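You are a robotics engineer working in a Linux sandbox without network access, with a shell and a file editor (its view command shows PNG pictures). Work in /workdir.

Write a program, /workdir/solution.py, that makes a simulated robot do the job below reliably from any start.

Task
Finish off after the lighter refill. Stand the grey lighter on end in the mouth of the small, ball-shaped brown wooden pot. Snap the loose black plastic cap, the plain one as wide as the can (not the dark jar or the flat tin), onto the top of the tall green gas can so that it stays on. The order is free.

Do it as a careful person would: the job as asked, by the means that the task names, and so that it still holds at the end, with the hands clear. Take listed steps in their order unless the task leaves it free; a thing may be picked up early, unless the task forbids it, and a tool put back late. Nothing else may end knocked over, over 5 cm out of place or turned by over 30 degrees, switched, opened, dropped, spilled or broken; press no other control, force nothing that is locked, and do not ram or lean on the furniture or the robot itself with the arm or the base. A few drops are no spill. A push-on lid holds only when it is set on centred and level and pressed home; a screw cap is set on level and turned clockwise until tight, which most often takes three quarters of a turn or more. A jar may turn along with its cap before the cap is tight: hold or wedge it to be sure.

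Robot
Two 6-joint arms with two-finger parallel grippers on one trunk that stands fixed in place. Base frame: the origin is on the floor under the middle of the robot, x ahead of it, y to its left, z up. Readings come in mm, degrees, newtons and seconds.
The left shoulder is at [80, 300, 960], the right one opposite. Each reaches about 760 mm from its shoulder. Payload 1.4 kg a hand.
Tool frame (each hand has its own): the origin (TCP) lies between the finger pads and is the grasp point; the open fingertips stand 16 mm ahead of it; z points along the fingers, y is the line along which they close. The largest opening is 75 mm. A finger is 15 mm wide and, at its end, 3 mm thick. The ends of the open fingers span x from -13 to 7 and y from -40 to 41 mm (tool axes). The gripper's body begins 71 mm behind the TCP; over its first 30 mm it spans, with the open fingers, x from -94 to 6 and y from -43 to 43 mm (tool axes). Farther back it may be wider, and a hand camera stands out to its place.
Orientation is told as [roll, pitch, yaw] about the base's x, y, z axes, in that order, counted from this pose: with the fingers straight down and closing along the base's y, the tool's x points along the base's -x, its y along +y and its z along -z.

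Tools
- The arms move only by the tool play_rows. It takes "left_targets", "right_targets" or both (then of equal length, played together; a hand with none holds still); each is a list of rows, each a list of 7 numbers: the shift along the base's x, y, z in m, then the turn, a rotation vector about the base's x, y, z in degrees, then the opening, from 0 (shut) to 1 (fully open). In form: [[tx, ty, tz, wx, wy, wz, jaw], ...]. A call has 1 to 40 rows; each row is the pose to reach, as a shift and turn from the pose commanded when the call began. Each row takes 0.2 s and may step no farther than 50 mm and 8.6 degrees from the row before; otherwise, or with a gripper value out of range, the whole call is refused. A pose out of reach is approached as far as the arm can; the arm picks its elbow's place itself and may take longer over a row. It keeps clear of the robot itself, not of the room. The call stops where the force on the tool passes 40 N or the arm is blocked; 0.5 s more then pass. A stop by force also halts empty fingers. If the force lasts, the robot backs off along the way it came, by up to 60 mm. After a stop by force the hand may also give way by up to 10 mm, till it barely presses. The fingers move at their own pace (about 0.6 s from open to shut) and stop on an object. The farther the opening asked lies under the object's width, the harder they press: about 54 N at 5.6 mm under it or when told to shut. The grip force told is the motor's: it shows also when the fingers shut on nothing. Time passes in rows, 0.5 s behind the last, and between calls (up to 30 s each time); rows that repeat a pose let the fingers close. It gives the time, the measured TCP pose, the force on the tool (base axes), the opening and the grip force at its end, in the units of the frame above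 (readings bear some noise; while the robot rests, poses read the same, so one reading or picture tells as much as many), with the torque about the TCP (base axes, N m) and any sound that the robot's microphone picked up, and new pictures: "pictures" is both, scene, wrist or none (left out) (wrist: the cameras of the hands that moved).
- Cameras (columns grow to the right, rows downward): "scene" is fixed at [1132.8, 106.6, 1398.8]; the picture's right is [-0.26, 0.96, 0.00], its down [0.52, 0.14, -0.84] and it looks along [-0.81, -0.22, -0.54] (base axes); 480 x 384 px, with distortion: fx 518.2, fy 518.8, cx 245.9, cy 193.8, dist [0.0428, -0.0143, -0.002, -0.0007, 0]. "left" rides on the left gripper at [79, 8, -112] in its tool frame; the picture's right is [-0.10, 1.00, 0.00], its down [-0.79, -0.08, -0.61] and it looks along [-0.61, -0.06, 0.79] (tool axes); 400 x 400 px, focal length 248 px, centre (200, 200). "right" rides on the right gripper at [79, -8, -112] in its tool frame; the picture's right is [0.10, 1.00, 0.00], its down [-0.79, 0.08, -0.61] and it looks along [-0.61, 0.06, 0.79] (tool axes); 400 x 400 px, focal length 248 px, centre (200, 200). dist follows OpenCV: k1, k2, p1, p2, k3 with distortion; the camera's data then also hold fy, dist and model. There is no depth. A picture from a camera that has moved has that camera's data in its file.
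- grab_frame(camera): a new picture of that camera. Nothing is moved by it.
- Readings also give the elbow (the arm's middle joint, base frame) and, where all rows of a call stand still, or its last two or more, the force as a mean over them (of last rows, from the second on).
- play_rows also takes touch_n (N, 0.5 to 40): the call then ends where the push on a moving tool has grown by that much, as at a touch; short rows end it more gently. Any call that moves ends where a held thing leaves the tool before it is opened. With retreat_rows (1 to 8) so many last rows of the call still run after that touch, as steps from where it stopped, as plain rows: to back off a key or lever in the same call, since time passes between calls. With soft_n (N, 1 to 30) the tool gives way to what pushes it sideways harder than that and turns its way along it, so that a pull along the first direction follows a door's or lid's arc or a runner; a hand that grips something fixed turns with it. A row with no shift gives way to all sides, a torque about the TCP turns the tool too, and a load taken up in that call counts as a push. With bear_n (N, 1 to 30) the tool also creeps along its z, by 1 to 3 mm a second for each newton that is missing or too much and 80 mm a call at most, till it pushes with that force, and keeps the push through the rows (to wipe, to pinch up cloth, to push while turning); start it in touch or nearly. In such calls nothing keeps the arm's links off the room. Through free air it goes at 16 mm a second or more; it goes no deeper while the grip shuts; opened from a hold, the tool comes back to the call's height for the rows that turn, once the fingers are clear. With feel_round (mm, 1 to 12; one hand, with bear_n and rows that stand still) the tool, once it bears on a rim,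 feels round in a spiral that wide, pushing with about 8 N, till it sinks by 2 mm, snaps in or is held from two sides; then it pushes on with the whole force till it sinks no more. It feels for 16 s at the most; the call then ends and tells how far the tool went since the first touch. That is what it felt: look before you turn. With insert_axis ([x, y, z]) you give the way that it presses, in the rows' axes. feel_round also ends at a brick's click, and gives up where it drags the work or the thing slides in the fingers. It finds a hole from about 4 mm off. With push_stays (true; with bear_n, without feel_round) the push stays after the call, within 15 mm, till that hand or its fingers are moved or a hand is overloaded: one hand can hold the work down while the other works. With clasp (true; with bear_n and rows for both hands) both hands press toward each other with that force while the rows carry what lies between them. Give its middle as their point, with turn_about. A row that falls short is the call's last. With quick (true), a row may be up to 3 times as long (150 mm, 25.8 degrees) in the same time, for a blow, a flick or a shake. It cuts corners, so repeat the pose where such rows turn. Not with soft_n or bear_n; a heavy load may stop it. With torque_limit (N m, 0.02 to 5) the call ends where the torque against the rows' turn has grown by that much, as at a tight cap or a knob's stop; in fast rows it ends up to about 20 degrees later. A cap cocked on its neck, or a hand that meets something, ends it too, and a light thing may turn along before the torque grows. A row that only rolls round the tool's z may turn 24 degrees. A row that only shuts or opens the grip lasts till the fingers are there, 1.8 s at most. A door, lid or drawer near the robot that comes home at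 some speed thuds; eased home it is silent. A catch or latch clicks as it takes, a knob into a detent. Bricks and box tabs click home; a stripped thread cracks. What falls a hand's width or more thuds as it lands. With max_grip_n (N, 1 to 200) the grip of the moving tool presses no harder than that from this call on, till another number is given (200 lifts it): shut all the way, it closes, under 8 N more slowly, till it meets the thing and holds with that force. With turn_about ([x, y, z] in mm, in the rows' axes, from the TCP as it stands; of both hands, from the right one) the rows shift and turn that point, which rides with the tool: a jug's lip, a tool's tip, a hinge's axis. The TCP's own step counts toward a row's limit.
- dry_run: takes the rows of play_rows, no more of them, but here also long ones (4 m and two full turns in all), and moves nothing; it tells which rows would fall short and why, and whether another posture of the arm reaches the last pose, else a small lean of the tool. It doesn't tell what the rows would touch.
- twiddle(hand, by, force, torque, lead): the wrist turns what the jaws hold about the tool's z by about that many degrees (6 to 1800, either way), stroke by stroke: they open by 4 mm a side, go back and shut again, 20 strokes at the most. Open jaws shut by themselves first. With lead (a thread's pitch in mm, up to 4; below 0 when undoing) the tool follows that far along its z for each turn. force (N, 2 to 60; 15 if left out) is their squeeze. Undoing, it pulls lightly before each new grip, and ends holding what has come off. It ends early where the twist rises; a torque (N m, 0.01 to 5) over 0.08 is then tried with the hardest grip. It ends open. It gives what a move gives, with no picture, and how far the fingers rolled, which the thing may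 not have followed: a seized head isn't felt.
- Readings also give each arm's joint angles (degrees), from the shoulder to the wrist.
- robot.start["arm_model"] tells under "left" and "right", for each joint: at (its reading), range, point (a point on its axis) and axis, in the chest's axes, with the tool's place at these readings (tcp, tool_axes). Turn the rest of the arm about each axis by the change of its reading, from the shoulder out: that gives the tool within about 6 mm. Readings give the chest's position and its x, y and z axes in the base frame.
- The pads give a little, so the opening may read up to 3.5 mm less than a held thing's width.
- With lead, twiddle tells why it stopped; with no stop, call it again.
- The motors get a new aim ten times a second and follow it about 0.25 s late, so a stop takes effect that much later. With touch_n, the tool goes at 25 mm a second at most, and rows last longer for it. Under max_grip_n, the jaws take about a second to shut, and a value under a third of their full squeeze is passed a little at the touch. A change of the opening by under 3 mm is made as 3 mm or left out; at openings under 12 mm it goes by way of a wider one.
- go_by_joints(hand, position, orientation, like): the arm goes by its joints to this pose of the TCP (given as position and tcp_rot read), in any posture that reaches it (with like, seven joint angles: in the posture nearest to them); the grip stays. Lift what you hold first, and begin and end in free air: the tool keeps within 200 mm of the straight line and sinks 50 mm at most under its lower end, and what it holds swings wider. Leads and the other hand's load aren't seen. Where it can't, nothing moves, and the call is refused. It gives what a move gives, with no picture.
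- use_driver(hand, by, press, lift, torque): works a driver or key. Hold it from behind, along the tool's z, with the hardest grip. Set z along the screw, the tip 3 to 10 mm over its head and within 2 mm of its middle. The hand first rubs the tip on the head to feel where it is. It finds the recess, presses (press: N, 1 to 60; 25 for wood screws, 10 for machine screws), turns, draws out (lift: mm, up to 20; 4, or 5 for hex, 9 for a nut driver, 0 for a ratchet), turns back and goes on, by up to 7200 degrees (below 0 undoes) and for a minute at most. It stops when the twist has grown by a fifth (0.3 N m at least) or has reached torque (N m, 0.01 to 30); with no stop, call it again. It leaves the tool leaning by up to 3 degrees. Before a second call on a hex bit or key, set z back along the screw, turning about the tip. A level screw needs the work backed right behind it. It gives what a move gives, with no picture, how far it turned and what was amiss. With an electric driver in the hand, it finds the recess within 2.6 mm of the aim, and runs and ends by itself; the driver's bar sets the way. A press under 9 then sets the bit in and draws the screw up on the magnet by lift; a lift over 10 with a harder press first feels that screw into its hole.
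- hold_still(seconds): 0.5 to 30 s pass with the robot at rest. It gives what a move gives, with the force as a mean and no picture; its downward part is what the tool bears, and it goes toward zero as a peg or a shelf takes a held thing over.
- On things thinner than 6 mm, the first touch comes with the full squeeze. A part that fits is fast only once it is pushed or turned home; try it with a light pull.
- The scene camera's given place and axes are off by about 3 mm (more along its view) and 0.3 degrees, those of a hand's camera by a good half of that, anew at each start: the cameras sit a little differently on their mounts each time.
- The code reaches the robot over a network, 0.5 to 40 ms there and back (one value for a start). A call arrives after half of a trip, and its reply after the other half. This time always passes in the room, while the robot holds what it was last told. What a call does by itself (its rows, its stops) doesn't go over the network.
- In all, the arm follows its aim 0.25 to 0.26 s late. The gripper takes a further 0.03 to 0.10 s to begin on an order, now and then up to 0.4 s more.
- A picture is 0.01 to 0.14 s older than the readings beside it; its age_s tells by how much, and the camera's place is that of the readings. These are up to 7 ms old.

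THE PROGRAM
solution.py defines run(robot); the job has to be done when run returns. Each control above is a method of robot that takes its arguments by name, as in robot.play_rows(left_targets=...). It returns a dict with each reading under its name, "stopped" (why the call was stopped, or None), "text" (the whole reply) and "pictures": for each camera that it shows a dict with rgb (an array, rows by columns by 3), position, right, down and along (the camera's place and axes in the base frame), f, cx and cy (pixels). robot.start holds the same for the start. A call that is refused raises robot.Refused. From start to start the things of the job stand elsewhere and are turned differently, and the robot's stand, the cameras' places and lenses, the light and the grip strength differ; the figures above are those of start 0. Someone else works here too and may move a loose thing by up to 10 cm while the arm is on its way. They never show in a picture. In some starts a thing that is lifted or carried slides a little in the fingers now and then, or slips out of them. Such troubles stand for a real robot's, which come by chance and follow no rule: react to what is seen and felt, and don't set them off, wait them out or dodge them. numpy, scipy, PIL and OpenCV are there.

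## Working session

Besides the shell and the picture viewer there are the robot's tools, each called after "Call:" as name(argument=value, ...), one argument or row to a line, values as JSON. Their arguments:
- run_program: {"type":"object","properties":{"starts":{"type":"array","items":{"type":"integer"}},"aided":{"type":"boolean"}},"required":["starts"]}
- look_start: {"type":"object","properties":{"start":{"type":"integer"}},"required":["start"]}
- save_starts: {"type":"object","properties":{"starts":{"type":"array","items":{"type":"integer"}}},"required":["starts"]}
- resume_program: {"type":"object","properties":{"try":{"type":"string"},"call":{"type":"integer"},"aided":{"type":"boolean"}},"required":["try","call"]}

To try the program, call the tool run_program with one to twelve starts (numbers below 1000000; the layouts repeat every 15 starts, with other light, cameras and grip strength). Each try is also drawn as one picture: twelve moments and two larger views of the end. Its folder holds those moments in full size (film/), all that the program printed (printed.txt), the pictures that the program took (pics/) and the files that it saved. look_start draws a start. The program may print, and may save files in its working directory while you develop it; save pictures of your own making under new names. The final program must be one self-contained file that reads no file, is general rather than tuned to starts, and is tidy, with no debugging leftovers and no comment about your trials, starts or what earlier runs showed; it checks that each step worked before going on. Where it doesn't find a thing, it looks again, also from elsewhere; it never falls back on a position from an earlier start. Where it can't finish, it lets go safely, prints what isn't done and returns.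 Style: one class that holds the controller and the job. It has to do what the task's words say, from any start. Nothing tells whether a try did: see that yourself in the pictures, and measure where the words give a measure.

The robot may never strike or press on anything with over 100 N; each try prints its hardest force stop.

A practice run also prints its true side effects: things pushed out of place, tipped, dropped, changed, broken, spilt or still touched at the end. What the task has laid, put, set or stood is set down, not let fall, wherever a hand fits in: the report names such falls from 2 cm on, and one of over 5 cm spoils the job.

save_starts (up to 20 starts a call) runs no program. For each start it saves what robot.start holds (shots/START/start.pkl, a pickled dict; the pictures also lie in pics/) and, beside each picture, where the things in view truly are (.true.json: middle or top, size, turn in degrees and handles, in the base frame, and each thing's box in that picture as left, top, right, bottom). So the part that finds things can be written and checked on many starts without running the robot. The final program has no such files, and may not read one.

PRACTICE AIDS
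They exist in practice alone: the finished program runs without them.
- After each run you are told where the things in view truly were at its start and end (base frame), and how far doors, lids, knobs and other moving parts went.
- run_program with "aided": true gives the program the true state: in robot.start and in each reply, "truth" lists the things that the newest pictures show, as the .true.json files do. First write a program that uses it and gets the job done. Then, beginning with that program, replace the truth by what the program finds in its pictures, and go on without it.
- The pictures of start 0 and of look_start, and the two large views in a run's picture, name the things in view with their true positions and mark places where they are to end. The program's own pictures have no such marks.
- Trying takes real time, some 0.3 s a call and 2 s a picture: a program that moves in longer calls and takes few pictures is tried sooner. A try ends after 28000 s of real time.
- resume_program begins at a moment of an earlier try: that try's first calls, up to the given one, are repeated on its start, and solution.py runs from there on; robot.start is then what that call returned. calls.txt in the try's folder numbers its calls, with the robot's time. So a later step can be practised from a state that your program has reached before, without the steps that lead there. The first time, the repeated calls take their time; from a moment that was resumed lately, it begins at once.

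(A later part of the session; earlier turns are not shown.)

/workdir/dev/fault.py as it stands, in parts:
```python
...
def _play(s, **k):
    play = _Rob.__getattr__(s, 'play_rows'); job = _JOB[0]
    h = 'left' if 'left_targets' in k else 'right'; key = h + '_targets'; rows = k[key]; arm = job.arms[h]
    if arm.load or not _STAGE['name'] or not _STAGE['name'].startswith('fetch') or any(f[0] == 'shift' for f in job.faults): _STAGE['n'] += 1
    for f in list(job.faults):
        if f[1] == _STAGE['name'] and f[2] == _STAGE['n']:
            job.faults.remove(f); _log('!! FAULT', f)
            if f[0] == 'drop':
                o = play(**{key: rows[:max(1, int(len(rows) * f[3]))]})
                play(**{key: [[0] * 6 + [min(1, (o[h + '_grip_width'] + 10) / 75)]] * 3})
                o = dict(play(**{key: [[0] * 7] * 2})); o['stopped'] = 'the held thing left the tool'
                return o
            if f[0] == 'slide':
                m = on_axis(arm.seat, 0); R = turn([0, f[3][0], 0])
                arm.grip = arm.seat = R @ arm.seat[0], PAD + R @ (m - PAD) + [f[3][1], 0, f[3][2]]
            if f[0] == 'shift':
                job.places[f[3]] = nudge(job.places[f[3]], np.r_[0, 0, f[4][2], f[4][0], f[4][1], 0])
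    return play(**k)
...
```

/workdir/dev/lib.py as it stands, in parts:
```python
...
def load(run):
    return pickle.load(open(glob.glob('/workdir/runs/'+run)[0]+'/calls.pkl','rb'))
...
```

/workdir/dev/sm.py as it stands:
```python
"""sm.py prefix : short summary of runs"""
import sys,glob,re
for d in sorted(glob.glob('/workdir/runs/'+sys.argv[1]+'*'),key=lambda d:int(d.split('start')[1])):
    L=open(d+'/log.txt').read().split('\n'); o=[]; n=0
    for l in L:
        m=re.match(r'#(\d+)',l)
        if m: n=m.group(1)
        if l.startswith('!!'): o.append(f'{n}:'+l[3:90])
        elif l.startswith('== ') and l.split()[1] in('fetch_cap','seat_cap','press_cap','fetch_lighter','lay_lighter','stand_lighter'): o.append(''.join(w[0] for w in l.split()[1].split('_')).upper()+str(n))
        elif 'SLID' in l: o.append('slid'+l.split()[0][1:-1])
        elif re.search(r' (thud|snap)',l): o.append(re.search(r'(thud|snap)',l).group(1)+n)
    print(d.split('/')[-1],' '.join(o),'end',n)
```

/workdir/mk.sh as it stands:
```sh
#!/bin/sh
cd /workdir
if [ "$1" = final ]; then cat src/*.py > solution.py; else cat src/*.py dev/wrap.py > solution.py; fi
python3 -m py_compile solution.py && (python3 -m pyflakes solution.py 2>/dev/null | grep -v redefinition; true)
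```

Call:
run_program(
  starts=[1,2,3,4,5,6],
  aided=true,
)

```text
start 1: the program ran to its end; ended at 220 s after 129 calls; force stops 0; side effects: none; picture: runs/028_start1/film.png
truly, at the start (base frame, mm): pocket lighter middle [478.0, 45.0, 768.0], turned -85.0 degrees; small wooden pot middle [586.0, -285.0, 784.0], turned -130.0 degrees; butane can middle [499.0, 113.0, 857.0], turned -75.0 degrees; square file middle [433.0, 267.0, 763.0], turned -65.0 degrees; mechanical pencil middle [499.0, 219.0, 764.0], turned -48.0 degrees; steel micro spatula middle [465.0, 155.0, 762.0], turned 6.0 degrees; stubby screwdriver middle [562.0, 221.0, 770.0], turned 14.0 degrees; ballpoint pen middle [566.0, 215.0, 765.0], turned -94.0 degrees; clipper lever middle [604.0, 291.0, 767.0], turned to -0.0 degrees (shut 0.0, open 360.0); nail clipper middle [605.0, 293.0, 765.0], turned -109.0 degrees; brass spacer middle [618.0, 331.0, 764.0], turned 16.0 degrees; thick filling nozzle middle [450.0, 78.0, 767.0], turned 0.0 degrees; chewing gum pack middle [617.0, 234.0, 764.0], turned -39.0 degrees; splitter lead middle [580.0, 142.0, 764.0]; splitter lead middle [588.0, 138.0, 764.0]; splitter socket middle [552.0, 97.0, 765.0], turned 82.0 degrees
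truly, at the end (base frame, mm): pocket lighter middle [585.0, -287.0, 804.0], turned -101.0 degrees; small wooden pot middle [586.0, -285.0, 784.0], turned -130.0 degrees; butane can middle [500.0, 112.0, 857.0], turned -75.0 degrees; can cap middle [500.0, 112.0, 959.0], turned 18.0 degrees; square file middle [433.0, 267.0, 763.0], turned -65.0 degrees; mechanical pencil middle [499.0, 219.0, 764.0], turned -48.0 degrees; spark wheel middle [584.0, -289.0, 843.0], turned to 0.0 degrees (shut 0.0, open 360.0); stubby screwdriver middle [562.0, 221.0, 770.0], turned 14.0 degrees; ballpoint pen middle [566.0, 215.0, 765.0], turned -94.0 degrees; clipper lever middle [604.0, 291.0, 767.0], turned to -0.0 degrees (shut 0.0, open 360.0); nail clipper middle [605.0, 293.0, 765.0], turned -109.0 degrees; splitter lead middle [580.0, 142.0, 764.0]; splitter socket middle [552.0, 97.0, 765.0], turned 82.0 degrees; paper tissue strip middle [480.0, 25.0, 761.0], its own corners [[427.0, -144.0, 760.0], [523.0, -144.0, 760.0], [545.0, 195.0, 771.0], [441.0, 179.0, 763.0]], 100% lying open; splitter lead middle [588.0, 138.0, 764.0]; chewing gum pack middle [617.0, 234.0, 764.0], turned -39.0 degrees
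truly, parts that move: clipper lever turns from 0 (shut) to 360 (open) degrees: -0 at the start, -0 to -0 on the way, -0 at the end; gas lever slides from 0 (shut) to 3 (open) mm: -0 at the start, -0 to -0 on the way, -0 at the end; spark wheel turns from 0 (shut) to 360 (open) degrees: 0 at the start, 0 to 0 on the way, 0 at the end; valve stem slides from 0 (shut) to 2 (open) mm: -0 at the start, -0 to -0 on the way, -0 at the end; torch button slides from 0 (shut) to 2 (open) mm: -0 at the start, -0 to -0 on the way, -0 at the end
Setback: the lighter slipped out of the fingers.
Setback: the cap slipped out of the fingers.
t 219.7 calls 129 pics 50 cpu 31

start 2: the program ran to its end; ended at 270 s after 182 calls; force stops 0; side effects: butane can/cap tipped; harm booked: spilt g (desk, law gas: 0.0 to 0.006); nozzle was pushed out of place; picture: runs/028_start2/film.png
truly, at the start (base frame, mm): pocket lighter middle [478.0, -5.0, 768.0], turned -85.0 degrees; small wooden pot middle [581.0, -265.0, 784.0], turned 71.0 degrees; butane can middle [499.0, 63.0, 857.0], turned -75.0 degrees; square file middle [433.0, 217.0, 763.0], turned -65.0 degrees; mechanical pencil middle [499.0, 169.0, 764.0], turned -48.0 degrees; steel micro spatula middle [465.0, 105.0, 762.0], turned 6.0 degrees; push pin middle [488.0, -47.0, 765.0], turned 76.0 degrees; stubby screwdriver middle [562.0, 171.0, 770.0], turned 14.0 degrees; can cap middle [600.0, -100.0, 778.0], turned 0.0 degrees; ballpoint pen middle [566.0, 165.0, 765.0], turned -94.0 degrees; paper tissue strip middle [480.0, -24.0, 761.0], its own corners [[427.0, -193.0, 760.0], [523.0, -193.0, 760.0], [545.0, 145.0, 771.0], [441.0, 129.0, 763.0]], 100% lying open; clipper lever middle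 [604.0, 241.0, 767.0], turned to -0.0 degrees (shut 0.0, open 360.0); thick filling nozzle middle [450.0, 28.0, 767.0], turned 0.0 degrees; nail clipper middle [605.0, 243.0, 765.0], turned -109.0 degrees; brass spacer middle [618.0, 281.0, 764.0], turned 16.0 degrees; chewing gum pack middle [617.0, 184.0, 764.0], turned -39.0 degrees
truly, at the end (base frame, mm): pocket lighter middle [581.0, -262.0, 804.0], turned -75.0 degrees; small wooden pot middle [581.0, -265.0, 784.0], turned 71.0 degrees; butane can middle [499.0, 47.0, 857.0], turned -66.0 degrees; square file middle [433.0, 217.0, 763.0], turned -65.0 degrees; mechanical pencil middle [499.0, 169.0, 764.0], turned -48.0 degrees; stubby screwdriver middle [562.0, 171.0, 770.0], turned 14.0 degrees; ballpoint pen middle [566.0, 165.0, 765.0], turned -94.0 degrees; clipper lever middle [604.0, 241.0, 767.0], turned to -0.0 degrees (shut 0.0, open 360.0); push pin middle [487.0, -60.0, 768.0], turned -25.0 degrees; nail clipper middle [605.0, 243.0, 765.0], turned -109.0 degrees; can cap middle [475.0, -22.0, 781.0], turned 95.0 degrees; chewing gum pack middle [617.0, 184.0, 764.0], turned -39.0 degrees; splitter lead middle [580.0, 92.0, 764.0]; paper tissue strip middle [489.0, -34.0, 765.0], its own corners [[435.0, -195.0, 760.0], [530.0, -197.0, 760.0], [545.0, 128.0, 778.0], [444.0, 107.0, 767.0]], 95% lying open; smoked box lid middle [682.0, 261.0, 863.0], turned to -0.0 degrees (shut 0.0, open 110.0); splitter socket middle [552.0, 47.0, 765.0], turned 82.0 degrees
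truly, parts that move: clipper lever turns from 0 (shut) to 360 (open) degrees: -0 at the start, -0 to -0 on the way, -0 at the end; torch button slides from 0 (shut) to 2 (open) mm: -0 at the start, -0 to -0 on the way, -0 at the end; valve stem slides from 0 (shut) to 2 (open) mm: -0 at the start, -0 to 0.2 on the way, -0 at the end; gas lever slides from 0 (shut) to 3 (open) mm: -0 at the start, -0 to -0 on the way, -0 at the end; spark wheel turns from 0 (shut) to 360 (open) degrees: 0 at the start, 0 to 0 on the way, 0 at the end; smoked box lid turns from 0 (shut) to 110 (open) degrees: -0 at the start, -0 to -0 on the way, -0 at the end
Setback: the lighter slipped out of the fingers.
Setback: the way to the cap is blocked.
Setback: the cap slipped out of the fingers.
Setback: the can is not where it was.
Setback: the right hand does not settle.
Setback: the right hand does not settle.
Not done: the cap is not snapped onto the can.
t 270.3 calls 182 pics 78 cpu 52

start 3: the program ran to its end; ended at 262 s after 163 calls; force stops 0; side effects: none; picture: runs/028_start3/film.png
truly, at the start (base frame, mm): pocket lighter middle [478.0, 45.0, 768.0], turned -85.0 degrees; small wooden pot middle [635.0, -175.0, 784.0], turned -178.0 degrees; butane can middle [499.0, 113.0, 857.0], turned -75.0 degrees; square file middle [433.0, 267.0, 763.0], turned -65.0 degrees; mechanical pencil middle [499.0, 219.0, 764.0], turned -48.0 degrees; steel micro spatula middle [465.0, 155.0, 762.0], turned 6.0 degrees; stubby screwdriver middle [562.0, 221.0, 770.0], turned 14.0 degrees; ballpoint pen middle [566.0, 215.0, 765.0], turned -94.0 degrees; clipper lever middle [604.0, 291.0, 767.0], turned to -0.0 degrees (shut 0.0, open 360.0); nail clipper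 middle [605.0, 293.0, 765.0], turned -109.0 degrees; brass spacer middle [618.0, 331.0, 764.0], turned 16.0 degrees; thick filling nozzle middle [450.0, 78.0, 767.0], turned 0.0 degrees; chewing gum pack middle [617.0, 234.0, 764.0], turned -39.0 degrees; splitter lead middle [580.0, 142.0, 764.0]; splitter lead middle [588.0, 138.0, 764.0]; splitter socket middle [552.0, 97.0, 765.0], turned 82.0 degrees
truly, at the end (base frame, mm): pocket lighter middle [638.0, -174.0, 804.0], turned -68.0 degrees; small wooden pot middle [636.0, -174.0, 784.0], turned -177.0 degrees; butane can middle [499.0, 114.0, 857.0], turned -74.0 degrees; can cap middle [499.0, 114.0, 959.0], turned 4.0 degrees; square file middle [433.0, 267.0, 763.0], turned -65.0 degrees; mechanical pencil middle [499.0, 219.0, 764.0], turned -48.0 degrees; stubby screwdriver middle [562.0, 221.0, 770.0], turned 14.0 degrees; ballpoint pen middle [566.0, 215.0, 765.0], turned -94.0 degrees; clipper lever middle [604.0, 291.0, 767.0], turned to -0.0 degrees (shut 0.0, open 360.0); paper tissue strip middle [480.0, 26.0, 761.0], its own corners [[426.0, -143.0, 760.0], [522.0, -143.0, 760.0], [545.0, 195.0, 772.0], [441.0, 180.0, 763.0]], 100% lying open; splitter lead middle [580.0, 142.0, 764.0]; splitter socket middle [552.0, 97.0, 765.0], turned 82.0 degrees; nail clipper middle [605.0, 293.0, 765.0], turned -109.0 degrees; spark wheel middle [639.0, -176.0, 843.0], turned to -0.0 degrees (shut 0.0, open 360.0); gas lever middle [641.0, -182.0, 838.0], slid to -0.0 (shut 0.0, open 3.0); splitter lead middle [588.0, 138.0, 764.0]
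truly, parts that move: clipper lever turns from 0 (shut) to 360 (open) degrees: -0 at the start, -0 to -0 on the way, -0 at the end; gas lever slides from 0 (shut) to 3 (open) mm: -0 at the start, -0 to -0 on the way, -0 at the end; torch button slides from 0 (shut) to 2 (open) mm: -0 at the start, -0 to -0 on the way, -0 at the end; spark wheel turns from 0 (shut) to 360 (open) degrees: -0 at the start, -0 to -0 on the way, -0 at the end; valve stem slides from 0 (shut) to 2 (open) mm: -0 at the start, -0 to -0 on the way, -0 at the end
Setback: the lighter slipped out of the fingers.
Setback: the cap slipped out of the fingers.
t 262.4 calls 163 pics 67 cpu 38

start 4: the program ran to its end; ended at 177 s after 116 calls; force stops 0; side effects: none; picture: runs/028_start4/film.png
truly, at the start (base frame, mm): pocket lighter middle [478.0, 45.0, 768.0], turned -85.0 degrees; small wooden pot middle [501.0, -195.0, 784.0], turned -97.0 degrees; butane can middle [499.0, 113.0, 857.0], turned -75.0 degrees; square file middle [433.0, 267.0, 763.0], turned -65.0 degrees; mechanical pencil middle [499.0, 219.0, 764.0], turned -48.0 degrees; steel micro spatula middle [465.0, 155.0, 762.0], turned 6.0 degrees; stubby screwdriver middle [562.0, 221.0, 770.0], turned 14.0 degrees; ballpoint pen middle [566.0, 215.0, 765.0], turned -94.0 degrees; clipper lever middle [604.0, 291.0, 767.0], turned to -0.0 degrees (shut 0.0, open 360.0); nail clipper middle [605.0, 293.0, 765.0], turned -109.0 degrees; brass spacer middle [618.0, 331.0, 764.0], turned 16.0 degrees; thick filling nozzle middle [450.0, 78.0, 767.0], turned 0.0 degrees; chewing gum pack middle [617.0, 234.0, 764.0], turned -39.0 degrees; splitter lead middle [580.0, 142.0, 764.0]; splitter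 lead middle [588.0, 138.0, 764.0]; splitter socket middle [552.0, 97.0, 765.0], turned 82.0 degrees
truly, at the end (base frame, mm): pocket lighter middle [500.0, -194.0, 804.0], turned -72.0 degrees; small wooden pot middle [501.0, -195.0, 784.0], turned -97.0 degrees; butane can middle [499.0, 113.0, 857.0], turned -75.0 degrees; spark wheel middle [501.0, -196.0, 843.0], turned to 0.0 degrees (shut 0.0, open 360.0); can cap middle [499.0, 113.0, 959.0], turned 9.0 degrees; mechanical pencil middle [499.0, 219.0, 764.0], turned -48.0 degrees; stubby screwdriver middle [562.0, 221.0, 770.0], turned 14.0 degrees; ballpoint pen middle [566.0, 215.0, 765.0], turned -94.0 degrees; clipper lever middle [604.0, 291.0, 767.0], turned to -0.0 degrees (shut 0.0, open 360.0); splitter lead middle [580.0, 142.0, 764.0]; nail clipper middle [605.0, 293.0, 765.0], turned -109.0 degrees; splitter socket middle [552.0, 97.0, 765.0], turned 82.0 degrees; paper tissue strip middle [482.0, 28.0, 762.0], its own corners [[434.0, -142.0, 760.0], [529.0, -138.0, 760.0], [545.0, 195.0, 771.0], [441.0, 180.0, 763.0]], 100% lying open; splitter lead middle [588.0, 138.0, 764.0]; chewing gum pack middle [617.0, 234.0, 764.0], turned -39.0 degrees; splitter socket middle [565.0, 95.0, 765.0], turned 88.0 degrees
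truly, parts that move: clipper lever turns from 0 (shut) to 360 (open) degrees: -0 at the start, -0 to -0 on the way, -0 at the end; gas lever slides from 0 (shut) to 3 (open) mm: -0 at the start, -0 to -0 on the way, -0 at the end; spark wheel turns from 0 (shut) to 360 (open) degrees: 0 at the start, 0 to 0 on the way, 0 at the end; valve stem slides from 0 (shut) to 2 (open) mm: -0 at the start, -0 to -0 on the way, -0 at the end
Setback: the pot has moved.
Setback: the cap has moved.
t 177.3 calls 116 pics 49 cpu 28

start 5: the program ran to its end; ended at 153 s after 102 calls; force stops 0; side effects: none; picture: runs/028_start5/film.png
truly, at the start (base frame, mm): pocket lighter middle [478.0, 45.0, 768.0], turned -85.0 degrees; small wooden pot middle [723.0, -156.0, 784.0], turned -59.0 degrees; butane can middle [499.0, 113.0, 857.0], turned -75.0 degrees; square file middle [433.0, 267.0, 763.0], turned -65.0 degrees; mechanical pencil middle [499.0, 219.0, 764.0], turned -48.0 degrees; steel micro spatula middle [465.0, 155.0, 762.0], turned 6.0 degrees; stubby screwdriver middle [562.0, 221.0, 770.0], turned 14.0 degrees; ballpoint pen middle [566.0, 215.0, 765.0], turned -94.0 degrees; clipper lever middle [604.0, 291.0, 767.0], turned to -0.0 degrees (shut 0.0, open 360.0); nail clipper middle [605.0, 293.0, 765.0], turned -109.0 degrees; brass spacer middle [618.0, 331.0, 764.0], turned 16.0 degrees; chewing gum pack middle [617.0, 234.0, 764.0], turned -39.0 degrees; thick filling nozzle middle [450.0, 78.0, 767.0], turned 0.0 degrees; splitter lead middle [580.0, 142.0, 764.0]; splitter lead middle [588.0, 138.0, 764.0]; splitter socket middle [552.0, 97.0, 765.0], turned 82.0 degrees
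truly, at the end (base frame, mm): pocket lighter middle [725.0, -158.0, 804.0], turned -77.0 degrees; small wooden pot middle [723.0, -156.0, 784.0], turned -60.0 degrees; butane can middle [499.0, 113.0, 857.0], turned -75.0 degrees; can cap middle [499.0, 113.0, 959.0], turned 11.0 degrees; mechanical pencil middle [499.0, 219.0, 764.0], turned -48.0 degrees; stubby screwdriver middle [562.0, 221.0, 770.0], turned 14.0 degrees; ballpoint pen middle [566.0, 215.0, 765.0], turned -94.0 degrees; clipper lever middle [604.0, 291.0, 767.0], turned to -0.0 degrees (shut 0.0, open 360.0); nail clipper middle [605.0, 293.0, 765.0], turned -109.0 degrees; splitter lead middle [580.0, 142.0, 764.0]; splitter socket middle [552.0, 97.0, 765.0], turned 82.0 degrees; paper tissue strip middle [483.0, 28.0, 762.0], its own corners [[439.0, -143.0, 760.0], [534.0, -136.0, 760.0], [545.0, 195.0, 771.0], [441.0, 179.0, 763.0]], 100% lying open; splitter lead middle [588.0, 138.0, 764.0]; chewing gum pack middle [617.0, 234.0, 764.0], turned -39.0 degrees; splitter socket middle [565.0, 95.0, 765.0], turned 88.0 degrees; thin gold ring middle [583.0, 118.0, 762.0], turned 19.0 degrees
truly, parts that move: clipper lever turns from 0 (shut) to 360 (open) degrees: -0 at the start, -0 to -0 on the way, -0 at the end; gas lever slides from 0 (shut) to 3 (open) mm: -0 at the start, -0 to -0 on the way, -0 at the end; valve stem slides from 0 (shut) to 2 (open) mm: -0 at the start, -0 to -0 on the way, -0 at the end; torch button slides from 0 (shut) to 2 (open) mm: -0 at the start, -0 to -0 on the way, -0 at the end
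t 153.3 calls 102 pics 44 cpu 23

start 6: the program ran to its end; ended at 387 s after 185 calls; force stops 0; side effects: none; picture: runs/028_start6/film.png
truly, at the start (base frame, mm): pocket lighter middle [478.0, 45.0, 768.0], turned -85.0 degrees; small wooden pot middle [681.0, -198.0, 784.0], turned 80.0 degrees; butane can middle [499.0, 113.0, 857.0], turned -75.0 degrees; square file middle [433.0, 267.0, 763.0], turned -65.0 degrees; mechanical pencil middle [499.0, 219.0, 764.0], turned -48.0 degrees; steel micro spatula middle [465.0, 155.0, 762.0], turned 6.0 degrees; stubby screwdriver middle [562.0, 221.0, 770.0], turned 14.0 degrees; ballpoint pen middle [566.0, 215.0, 765.0], turned -94.0 degrees; clipper lever middle [604.0, 291.0, 767.0], turned to -0.0 degrees (shut 0.0, open 360.0); nail clipper middle [605.0, 293.0, 765.0], turned -109.0 degrees; brass spacer middle [618.0, 331.0, 764.0], turned 16.0 degrees; thick filling nozzle middle [450.0, 78.0, 767.0], turned 0.0 degrees; chewing gum pack middle [617.0, 234.0, 764.0], turned -39.0 degrees; splitter lead middle [580.0, 142.0, 764.0]; splitter socket middle [552.0, 97.0, 765.0], turned 82.0 degrees; smoked box lid middle [682.0, 311.0, 863.0], turned to -0.0 degrees (shut 0.0, open 110.0)
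truly, at the end (base frame, mm): pocket lighter middle [681.0, -197.0, 804.0], turned -77.0 degrees; small wooden pot middle [681.0, -198.0, 784.0], turned 80.0 degrees; butane can middle [499.0, 113.0, 857.0], turned -75.0 degrees; can cap middle [499.0, 112.0, 960.0], turned 19.0 degrees; square file middle [433.0, 267.0, 763.0], turned -65.0 degrees; mechanical pencil middle [499.0, 219.0, 764.0], turned -48.0 degrees; ballpoint pen middle [566.0, 215.0, 765.0], turned -94.0 degrees; clipper lever middle [604.0, 291.0, 767.0], turned to -0.0 degrees (shut 0.0, open 360.0); splitter lead middle [580.0, 142.0, 764.0]; nail clipper middle [605.0, 293.0, 765.0], turned -109.0 degrees; splitter socket middle [552.0, 97.0, 765.0], turned 82.0 degrees; paper tissue strip middle [478.0, 27.0, 762.0], its own corners [[421.0, -139.0, 760.0], [516.0, -142.0, 760.0], [545.0, 195.0, 771.0], [441.0, 179.0, 763.0]], 100% lying open; chewing gum pack middle [617.0, 234.0, 764.0], turned -39.0 degrees; splitter socket middle [565.0, 95.0, 765.0], turned 88.0 degrees; thin gold ring middle [583.0, 118.0, 762.0], turned 19.0 degrees; brass spacer middle [618.0, 331.0, 764.0], turned 16.0 degrees
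truly, parts that move: clipper lever turns from 0 (shut) to 360 (open) degrees: -0 at the start, -0 to -0 on the way, -0 at the end; smoked box lid turns from 0 (shut) to 110 (open) degrees: -0 at the start, -0 to -0 on the way, -0 at the end; gas lever slides from 0 (shut) to 3 (open) mm: -0 at the start, -0 to -0 on the way, -0 at the end; spark wheel turns from 0 (shut) to 360 (open) degrees: 0 at the start, 0 to 0 on the way, 0 at the end; valve stem slides from 0 (shut) to 2 (open) mm: -0 at the start, -0 to -0 on the way, -0 at the end; torch button slides from 0 (shut) to 2 (open) mm: -0 at the start, -0 to -0 on the way, -0 at the end
Setback: the lighter slipped out of the fingers.
Setback: the lighter is not to be seen.
Setback: the lighter is not to be seen.
Setback: the lighter is not to be seen.
Setback: the lighter is not to be seen.
Not done: the lighter does not stand in the pot.
Setback: the cap slipped out of the fingers.
Setback: the cap is not to be seen.
Setback: the cap is not to be seen.
Setback: the cap is not to be seen.
Setback: the cap is not to be seen.
Not done: the cap is not snapped onto the can.
t 387.1 calls 185 pics 86 cpu 119
```

```bash
cd /workdir && python3 dev/sm.py 028 | cut -c1-700; awk '/== fetch_cap/{f=1} f' runs/028_start2/log.txt | cut -c1-215 | sed 's/play_rows //; s/ | miss.*//' | head -90
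```

```text
028_start1 FL0 16:FAULT ('drop', 'fetch_lighter1', 1, 1.0) 20:Setback: the lighter slipped out of the fingers. FL20 LL38 slid41 FL44 slid58 SL57 slid63 slid65 FC75 87:FAULT ('drop', 'fetch_cap1', 1, 1.0) 91:Setback: the cap slipped out of the fingers. FC91 slid102 SC101 slid109 PC115 snap124 end 128
028_start2 FL0 LL23 23:FAULT ('drop', 'lay_lighter1', 1, 0.45) 28:Setback: the lighter slipped out of the fingers. FL28 LL45 FL51 SL66 slid70 slid72 FC81 88:Setback: the way to the cap is blocked. FC88 slid98 SC97 97:FAULT ('drop', 'seat_cap1', 1, 0.2) thud100 102:Setback: the cap slipped out of the fingers. FC102 SC117 127:Setback: the can is not where it was. SC127 slid139 152:Setback: the right hand does not settle. SC152 slid162 slid174 175:Setback: the right hand does not settle. 180:Not done: the cap is not snapped onto the can. end 181
028_start3 FL0 LL17 FL23 SL36 36:FAULT ('drop', 'stand_lighter1', 1, 0.7) 41:Setback: the lighter slipped out of the fingers. FL41 LL58 FL64 SL81 slid84 FC98 slid111 SC110 110:FAULT ('drop', 'seat_cap1', 1, 0.6) thud113 115:Setback: the cap slipped out of the fingers. FC115 SC128 slid141 slid147 PC149 snap158 end 162
028_start4 FL0 LL17 FL24 SL39 39:FAULT ('shift', 'stand_lighter1', 1, 'pot', (50, -70, 0)) 44:Setback: the pot has moved. SL44 slid47 FC59 61:FAULT ('shift', 'fetch_cap1', 2, 'cap', (-40, -70, 0)) 67:Setback: the cap has moved. FC67 SC78 PC100 snap111 end 115
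028_start5 FL0 LL19 FL25 slid39 SL38 38:FAULT ('slide', 'stand_lighter1', 1, (10, 3, -4)) slid41 FC56 SC68 68:FAULT ('slide', 'seat_cap1', 1, (8, 2, -3)) slid72 PC86 snap97 end 101
028_start6 FL0 LL19 FL26 SL39 slid42 41:FAULT ('drop', 'stand_lighter1', 2, 1.0) 46:Setback: the lighter slipped out of the fingers. FL46 60:Setback: the lighter is not to be seen. FL60 74:Setback: the lighter is not to be seen. FL74 88:Setback: the lighter is not to be seen. FL88 102:Setback: the lighter is not to be seen. 102:Not done: the lighter does not stand in the pot. FC102 SC116 118:FAULT ('drop', 'seat_cap1', 2, 1.0) 122:Setback: the cap slipped out of the fingers. FC122 137:Setback: the cap is not to be seen. FC137 152:Setback: the cap is not to be seen. FC152 167:Setback: the cap is not to be seen. FC167 182:Setback: the cap is not to be seen. 182:Not done: the cap is not snapped
== fetch_cap []
== find ['can']
== find ['cap']
#83 t=135.6 right n=17  [331.6, -267.7, 959.0] [-5.1, -6.1, 3.4] w 75.1 F [3.3, 1.1, 1.8]  
== overlook ['left']
#84 t=140.0 left n=19  [405.6, 77.9, 993.5] [-0.1, -26.6, -32.2] w 75.1 F [-2.5, 3.1, -1.8]  
   [85 left] track cap ok merit 0.99 m 0.99 sh 1.00 sur 1.0 tw [-20.2, 3.1, -21.4] at [606.2, -96.2, 778.5] err [6.2, 3.8] true [600.0, -100.0, 778.0] tilt 0
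   [85 left] track can ok merit 0.86 m 0.86 sh 0.87 sur 1.2 tw [-1.5, 2.3, 3.3] at [506.5, 66.0, 869.0] err [7.5, 3.0] true [499.0, 63.0, 857.0] tilt 0
   [85 left] track pot ok merit 0.62 m 0.66 sh 0.38 sur 0.2 tw [-1.1, 1.1, 0.9] at [588.0, -260.3, 785.0] err [7.0, 4.7] true [581.0, -265.0, 784.0] tilt 0
== take ['left', 'cap']
#86 t=148.2 left n=31  [563.1, -76.9, 846.9] [1.4, -44.1, -23.1] w 75.1 F [-6.7, 4.8, 0.5]  
   [87 left] track cap ok merit 0.99 m 0.99 sh 1.00 sur 2.2 tw [7.7, -2.4, 6.3] at [607.7, -97.6, 778.5] err [7.7, 2.4] true [600.0, -100.0, 778.0] tilt 0
#88 t=150.4 left n=7  [590.4, -85.4, 820.4] [0.6, -45.2, -22.1] w 75.1 F [-7.1, 5.6, 1.4]  
   [89 left] track cap ok merit 0.98 m 0.98 sh 1.00 sur 1.7 tw [3.9, -2.5, 0.2] at [608.4, -98.2, 778.5] err [8.4, 1.8] true [600.0, -100.0, 778.0] tilt 0
!! Setback: the way to the cap is blocked.
== fetch_cap []
== find ['can']
== find ['cap']
== take ['left', 'cap']
#90 t=154.8 left n=16  [567.8, -79.3, 856.0] [1.5, -49.0, -23.1] w 75.1 F [-4.5, 3.7, 1.8]  
   [91 left] track cap ok merit 0.99 m 0.99 sh 1.00 sur 1.0 tw [-0.7, -2.4, -1.4] at [608.5, -98.2, 778.5] err [8.5, 1.8] true [600.0, -100.0, 778.0] tilt 0
#92 t=157.0 left n=7  [588.4, -87.2, 815.0] [1.3, -48.6, -23.1] w 75.1 F [-6.2, 4.7, 1.2]  
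   [93 left] track cap ok merit 0.99 m 0.99 sh 1.00 sur 1.6 tw [3.8, 0.5, 0.7] at [608.8, -98.5, 778.5] err [8.8, 1.5] true [600.0, -100.0, 778.0] tilt 0
#94 t=158.8 left n=5  [601.5, -89.3, 777.2] [0.8, -48.7, -22.4] w 75.1 F [-12.4, 9.9, 1.8]  
== settle ['left']
   [95 left] track cap ok merit 0.98 m 0.98 sh 1.00 sur 1.7 tw [2.4, -2.1, -1.0] at [609.3, -98.9, 778.5] err [9.3, 1.1] true [600.0, -100.0, 778.0] tilt 0
#96 t=162.1 left n=3 {'max_grip_n': 8} [604.0, -90.9, 778.8] [0.5, -49.2, -22.2] w 48.1 F [-5.3, 4.1, 1.6]  
#97 t=163.4 left n=4  [602.0, -89.0, 794.5] [0.9, -48.1, -22.5] w 48.1 F [2.1, -1.4, -2.0]  
   [98] grip cap merit 0.99 steady 0.44 tw [-0.1, 0.3, -0.1, -2.1, -0.3, 2.0] SLID foot [16.8, -0.2, 22.4] pitch 52.7 err [11.7, -0.1, 2.3] true [599.0, -97.0, 792.0] tilt 1
== seat_cap ['left']
== find ['can']
!! FAULT ('drop', 'seat_cap1', 1, 0.2)
#99 t=165.8 left n=6  [557.9, -53.6, 885.7] [5.0, -36.2, -26.3] w 48.1 F [-5.8, 3.4, -2.8]  
#100 t=167.1 left n=3  [558.8, -54.0, 888.1] [4.9, -36.4, -26.2] w 58.3 F [0.5, -0.1, 1.0]  thud
#101 t=171.5 left n=2  [558.5, -54.1, 890.4] [4.8, -36.8, -26.3] w 0.9 F [1.7, -0.2, -0.7]  
#102 t=173.5 hold_still right n=0 {'seconds': 1.5} [330.9, -267.8, 958.5] [-5.1, -6.0, 3.4] w 75.1 F [2.4, -0.5, 0.7]  
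!! Setback: the cap slipped out of the fingers.
== fetch_cap []
== find ['can']
== find ['cap']
   [103 scene] track can ok merit 0.84 m 0.84 sh 1.00 sur 0.5 tw [3.6, -0.2, 3.9] at [509.5, 64.0, 869.0] err [10.5, 1.0] true [499.0, 63.0, 857.0] tilt 0
   [103 scene] track pot ok merit 0.76 m 0.76 sh 1.00 sur 0.6 tw [-12.0, -3.1, -12.8] at [589.5, -263.4, 785.0] err [8.5, 1.6] true [581.0, -265.0, 784.0] tilt 0
   [103 scene] search cap ok merit 0.99 m 0.99 sh 1.00 sur 0.6 tw [-35.0, 2.2, -19.1] at [482.7, -7.1, 778.5] err [9.7, 0.9] true [473.0, -8.0, 779.0] tilt 180
#104 t=181.7 left n=31  [279.0, 267.1, 1013.8] [-0.5, -4.3, 0.1] w 0.9 F [-2.2, -0.9, -1.7]  
#105 t=183.4 left n=6  [339.3, 257.6, 962.2] [-0.3, -5.6, -0.3] w 0.9 F [1.7, 0.9, 1.6]  
== take ['right', 'cap']
#106 t=187.5 right n=18  [438.5, -30.7, 851.0] [-5.2, -48.1, 37.8] w 75.1 F [1.0, -1.0, 1.7]  
   [107 right] track cap ok merit 0.90 m 0.90 sh 1.00 sur 2.1 tw [2.2, 0.9, -2.9] at [482.4, -7.7, 778.5] err [9.4, 0.3] true [473.0, -8.0, 779.0] tilt 180
#108 t=189.8 right n=7  [464.9, -14.8, 820.9] [-5.3, -50.2, 38.2] w 75.1 F [-4.0, -3.0, 1.1]  
   [109 right] track cap ok merit 0.82 m 0.82 sh 1.00 sur 1.8 tw [2.6, 0.9, -0.0] at [483.1, -7.5, 778.5] err [10.1, 0.5] true [473.0, -8.0, 779.0] tilt 180
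#110 t=191.4 right n=4  [478.1, -10.9, 781.3] [-5.6, -49.8, 37.6] w 75.1 F [-2.9, -1.6, 1.7]  
== settle ['right']
   [111 right] track cap ok merit 0.77 m 0.77 sh 1.00 sur 0.9 tw [0.9, 1.1, 1.0] at [484.2, -7.0, 778.5] err [11.2, 1.0] true [473.0, -8.0, 779.0] tilt 180
#112 t=192.9 right n=2  [477.0, -9.4, 781.5] [-5.7, -49.9, 37.5] w 75.1 F [2.6, 0.4, -2.0]  
   [113 right] track cap ok merit 0.74 m 0.74 sh 1.00 sur 2.6 tw [-1.0, 2.2, 0.4] at [484.1, -7.0, 778.5] err [11.1, 1.0] true [473.0, -8.0, 779.0] tilt 180
#114 t=194.2 right n=2  [472.7, -7.6, 781.5] [-5.8, -49.6, 37.8] w 75.1 F [3.5, 2.0, -2.7]  
   [115 right] track cap ok merit 0.71 m 0.71 sh 1.00 sur 0.9 tw [-0.1, 0.7, 0.3] at [484.1, -7.0, 778.5] err [11.1, 1.0] true [473.0, -8.0, 779.0] tilt 180
#116 t=197.2 right n=3 {'max_grip_n': 8} [471.1, -8.9, 781.6] [-5.6, -49.3, 37.3] w 48.7 F [1.9, 1.4, -0.2]  
#117 t=198.5 right n=4  [471.6, -9.1, 814.8] [-5.8, -49.7, 37.5] w 49.0 F [0.3, -0.1, -3.5]  
   [118] grip cap merit 0.72 steady 0.66 tw [0.2, -3.3, -0.1, -2.8, -0.0, 2.2]  foot [12.1, 0.1, 22.9] pitch 51.8 err [11.5, 1.8, 0.1] true [473.0, -8.0, 812.0] tilt 179
== seat_cap ['right']
== find ['can']
#119 t=202.8 right n=18  [494.2, 63.9, 1007.2] [-4.9, -49.3, 41.4] w 49.0 F [-4.5, -4.5, -3.1]  
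   [120] grip cap merit 0.95 steady 0.85 tw [0.1, -2.7, -0.0, -1.9, -0.0, 2.3]  foot [12.5, 0.0, 23.3] pitch 51.7 err [15.9, 0.5, 4.6] true [494.0, 69.0, 1001.0] tilt 180
   [120 right] track can ok merit 0.84 m 0.84 sh 0.44 sur 2.0 tw [3.2, -0.9, 5.6] at [509.8, 64.9, 869.0] err [10.8, 1.9] true [499.0, 63.0, 857.0] tilt 0
#121 t=204.4 right n=3  [497.5, 56.0, 994.0] [-5.2, -49.1, 41.4] w 49.0 F [4.1, 3.6, 0.8]  
   [122] grip cap merit 0.94 steady 0.86 tw [0.0, -2.7, -0.1, -2.0, 0.2, 2.3]  foot [12.4, 0.1, 23.3] pitch 51.7 err [13.9, -0.9, 1.5] true [496.0, 64.0, 988.0] tilt 180
   [122 right] track can ok merit 0.86 m 0.86 sh 0.47 sur 2.0 tw [1.6, -2.3, 2.2] at [509.9, 65.0, 869.0] err [10.9, 2.0] true [499.0, 63.0, 857.0] tilt 0
#123 t=206.1 right n=4  [503.4, 57.4, 988.0] [-5.6, -50.8, 42.3] w 49.0 F [-0.1, 0.0, 2.3]  
== settle ['right']
   [124] grip cap merit 0.95 steady 0.84 tw [0.0, -2.7, -0.0, -2.0, 0.3, 2.3]  foot [12.4, 0.1, 23.3] pitch 51.7 err [12.3, 2.0, 0.6] true [502.0, 64.0, 983.0] tilt 179
   [124 right] track can ok merit 0.86 m 0.86 sh 0.45 sur 1.1 tw [0.1, 0.7, 1.6] at [509.9, 65.0, 869.0] err [10.9, 1.0] true [499.0, 64.0, 857.0] tilt 1
#125 t=207.5 right n=2  [501.8, 59.8, 986.3] [-5.8, -50.4, 42.5] w 49.0 F [-0.6, -1.5, 0.9]  
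   [126] grip cap merit 0.88 steady 0.85 tw [-0.0, 0.9, 0.1, -0.3, 0.1, -1.2]  foot [11.5, 0.1, 22.3] pitch 52.0 err [10.1, 3.7, 0.2] true [502.0, 64.0, 982.0] tilt 178
   [126 right] track can NO merit 0.21 m 0.21 sh 0.47 sur 2.9 tw [0.9, 2.8, -5.7] at [509.9, 65.0, 869.0] err [26.9, 13.0] true [483.0, 52.0, 858.0] tilt 2
   [126 right] search can NO merit 0.39 m 0.39 sh 0.45 sur 0.5 tw [-8.8, -7.8, -0.5] at [509.9, 65.0, 869.0] err [26.9, 13.0] true [483.0, 52.0, 858.0] tilt 2
#127 t=209.3 hold_still right n=0 {'seconds': 0.5} [501.8, 59.9, 986.1] [-5.8, -50.4, 42.5] w 49.0 F [-1.4, -3.0, 0.6]  
   [128] grip cap merit 0.88 steady 0.82 tw [-0.3, -3.1, 0.5, -2.1, 0.4, -1.0]  foot [11.6, 0.1, 22.3] pitch 52.0 err [12.6, 3.4, 2.4] true [502.0, 64.0, 982.0] tilt 178
   [128 right] track can NO merit 0.45 m 0.45 sh 0.44 sur 3.2 tw [-5.3, -1.2, -7.3] at [509.9, 65.0, 869.0] err [26.9, 13.0] true [483.0, 52.0, 858.0] tilt 2
   [128 right] search can NO merit 0.45 m 0.45 sh 0.45 sur 0.7 tw [-7.1, -6.5, 1.8] at [509.9, 65.0, 869.0] err [26.9, 13.0] true [483.0, 52.0, 858.0] tilt 2
!! Setback: the can is not where it was.
== seat_cap ['right']
== find ['can']
   [129 scene] track pot ok merit 0.76 m 0.76 sh 1.00 sur 0.5 tw [-14.1, -3.8, -15.4] at [589.4, -262.7, 785.0] err [8.4, 2.3] true [581.0, -265.0, 784.0] tilt 0
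   [129 scene] search can ok merit 0.70 m 0.70 sh 1.00 sur 1.1 tw [24.3, -0.1, 30.5] at [495.9, 53.4, 869.0] err [12.9, 1.4] true [483.0, 52.0, 858.0] tilt 2
#130 t=212.8 right n=7  [482.0, 44.3, 1000.1] [-6.0, -48.3, 42.7] w 49.0 F [6.9, 5.6, 2.4]  
   [131] grip cap merit 0.94 steady 0.91 tw [0.1, -3.2, -0.1, -2.3, 0.4, -0.3]  foot [11.7, 0.1, 22.4] pitch 51.9 err [13.7, 2.1, 3.6] true [481.0, 50.0, 994.0] tilt 176
   [131 right] track can ok merit 0.84 m 0.84 sh 0.47 sur 1.5 tw [2.3, 3.4, 3.0] at [496.3, 53.9, 869.0] err [10.3, -1.1] true [486.0, 55.0, 857.0] tilt 0
#132 t=214.2 right n=2  [484.1, 48.0, 989.5] [-5.6, -49.4, 42.7] w 48.7 F [1.8, 2.0, 2.1]  
   [133] grip cap merit 0.92 steady 0.95 tw [0.4, -2.5, -0.3, -1.2, 0.2, -1.5]  foot [11.8, 0.2, 22.5] pitch 51.9 err [12.0, -0.4, 0.3] true [483.0, 54.0, 985.0] tilt 177
```

View /workdir/runs/028_start2/film.png

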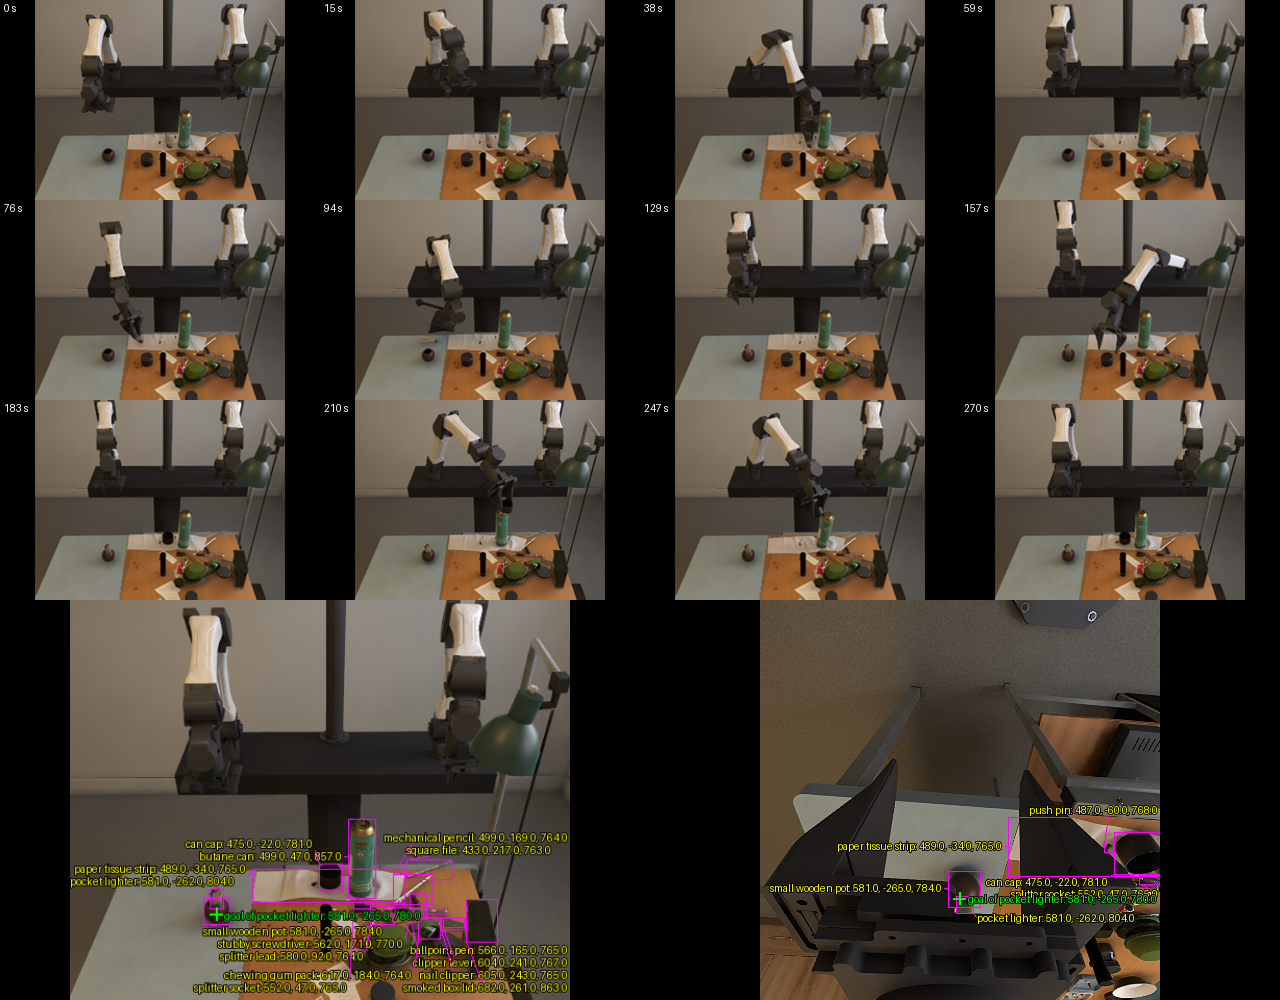

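```bash
cd /workdir
./mk.sh; python3 - <<'E'
import pickle,numpy as np,cv2
S={s[0]:s for s in pickle.load(open('/workdir/runs/028_start2/shots.pkl','rb'))}
def crop(n):
    s=S[n]; ov=[o for o in s[3] if o[0]=='cap' and o[3]]; p=np.concatenate(ov[-1][3]); c=p.mean(0); r=max(np.ptp(p,axis=0).max()*.65,20)
    M=np.array([[120/r,0,120-c[0]*120/r],[0,120/r,120-c[1]*120/r]]); return cv2.warpAffine(s[2],M,(240,240),flags=cv2.INTER_CUBIC)
im=np.vstack([np.hstack([crop(n) for n in r]) for r in ([1,85,91,93,95],[103,107,109,111,118])])
cv2.imwrite('/workdir/v/a.png',((im/255.)**.6*255).astype(np.uint8)[...,::-1])
E
```

```text
(no output)
```

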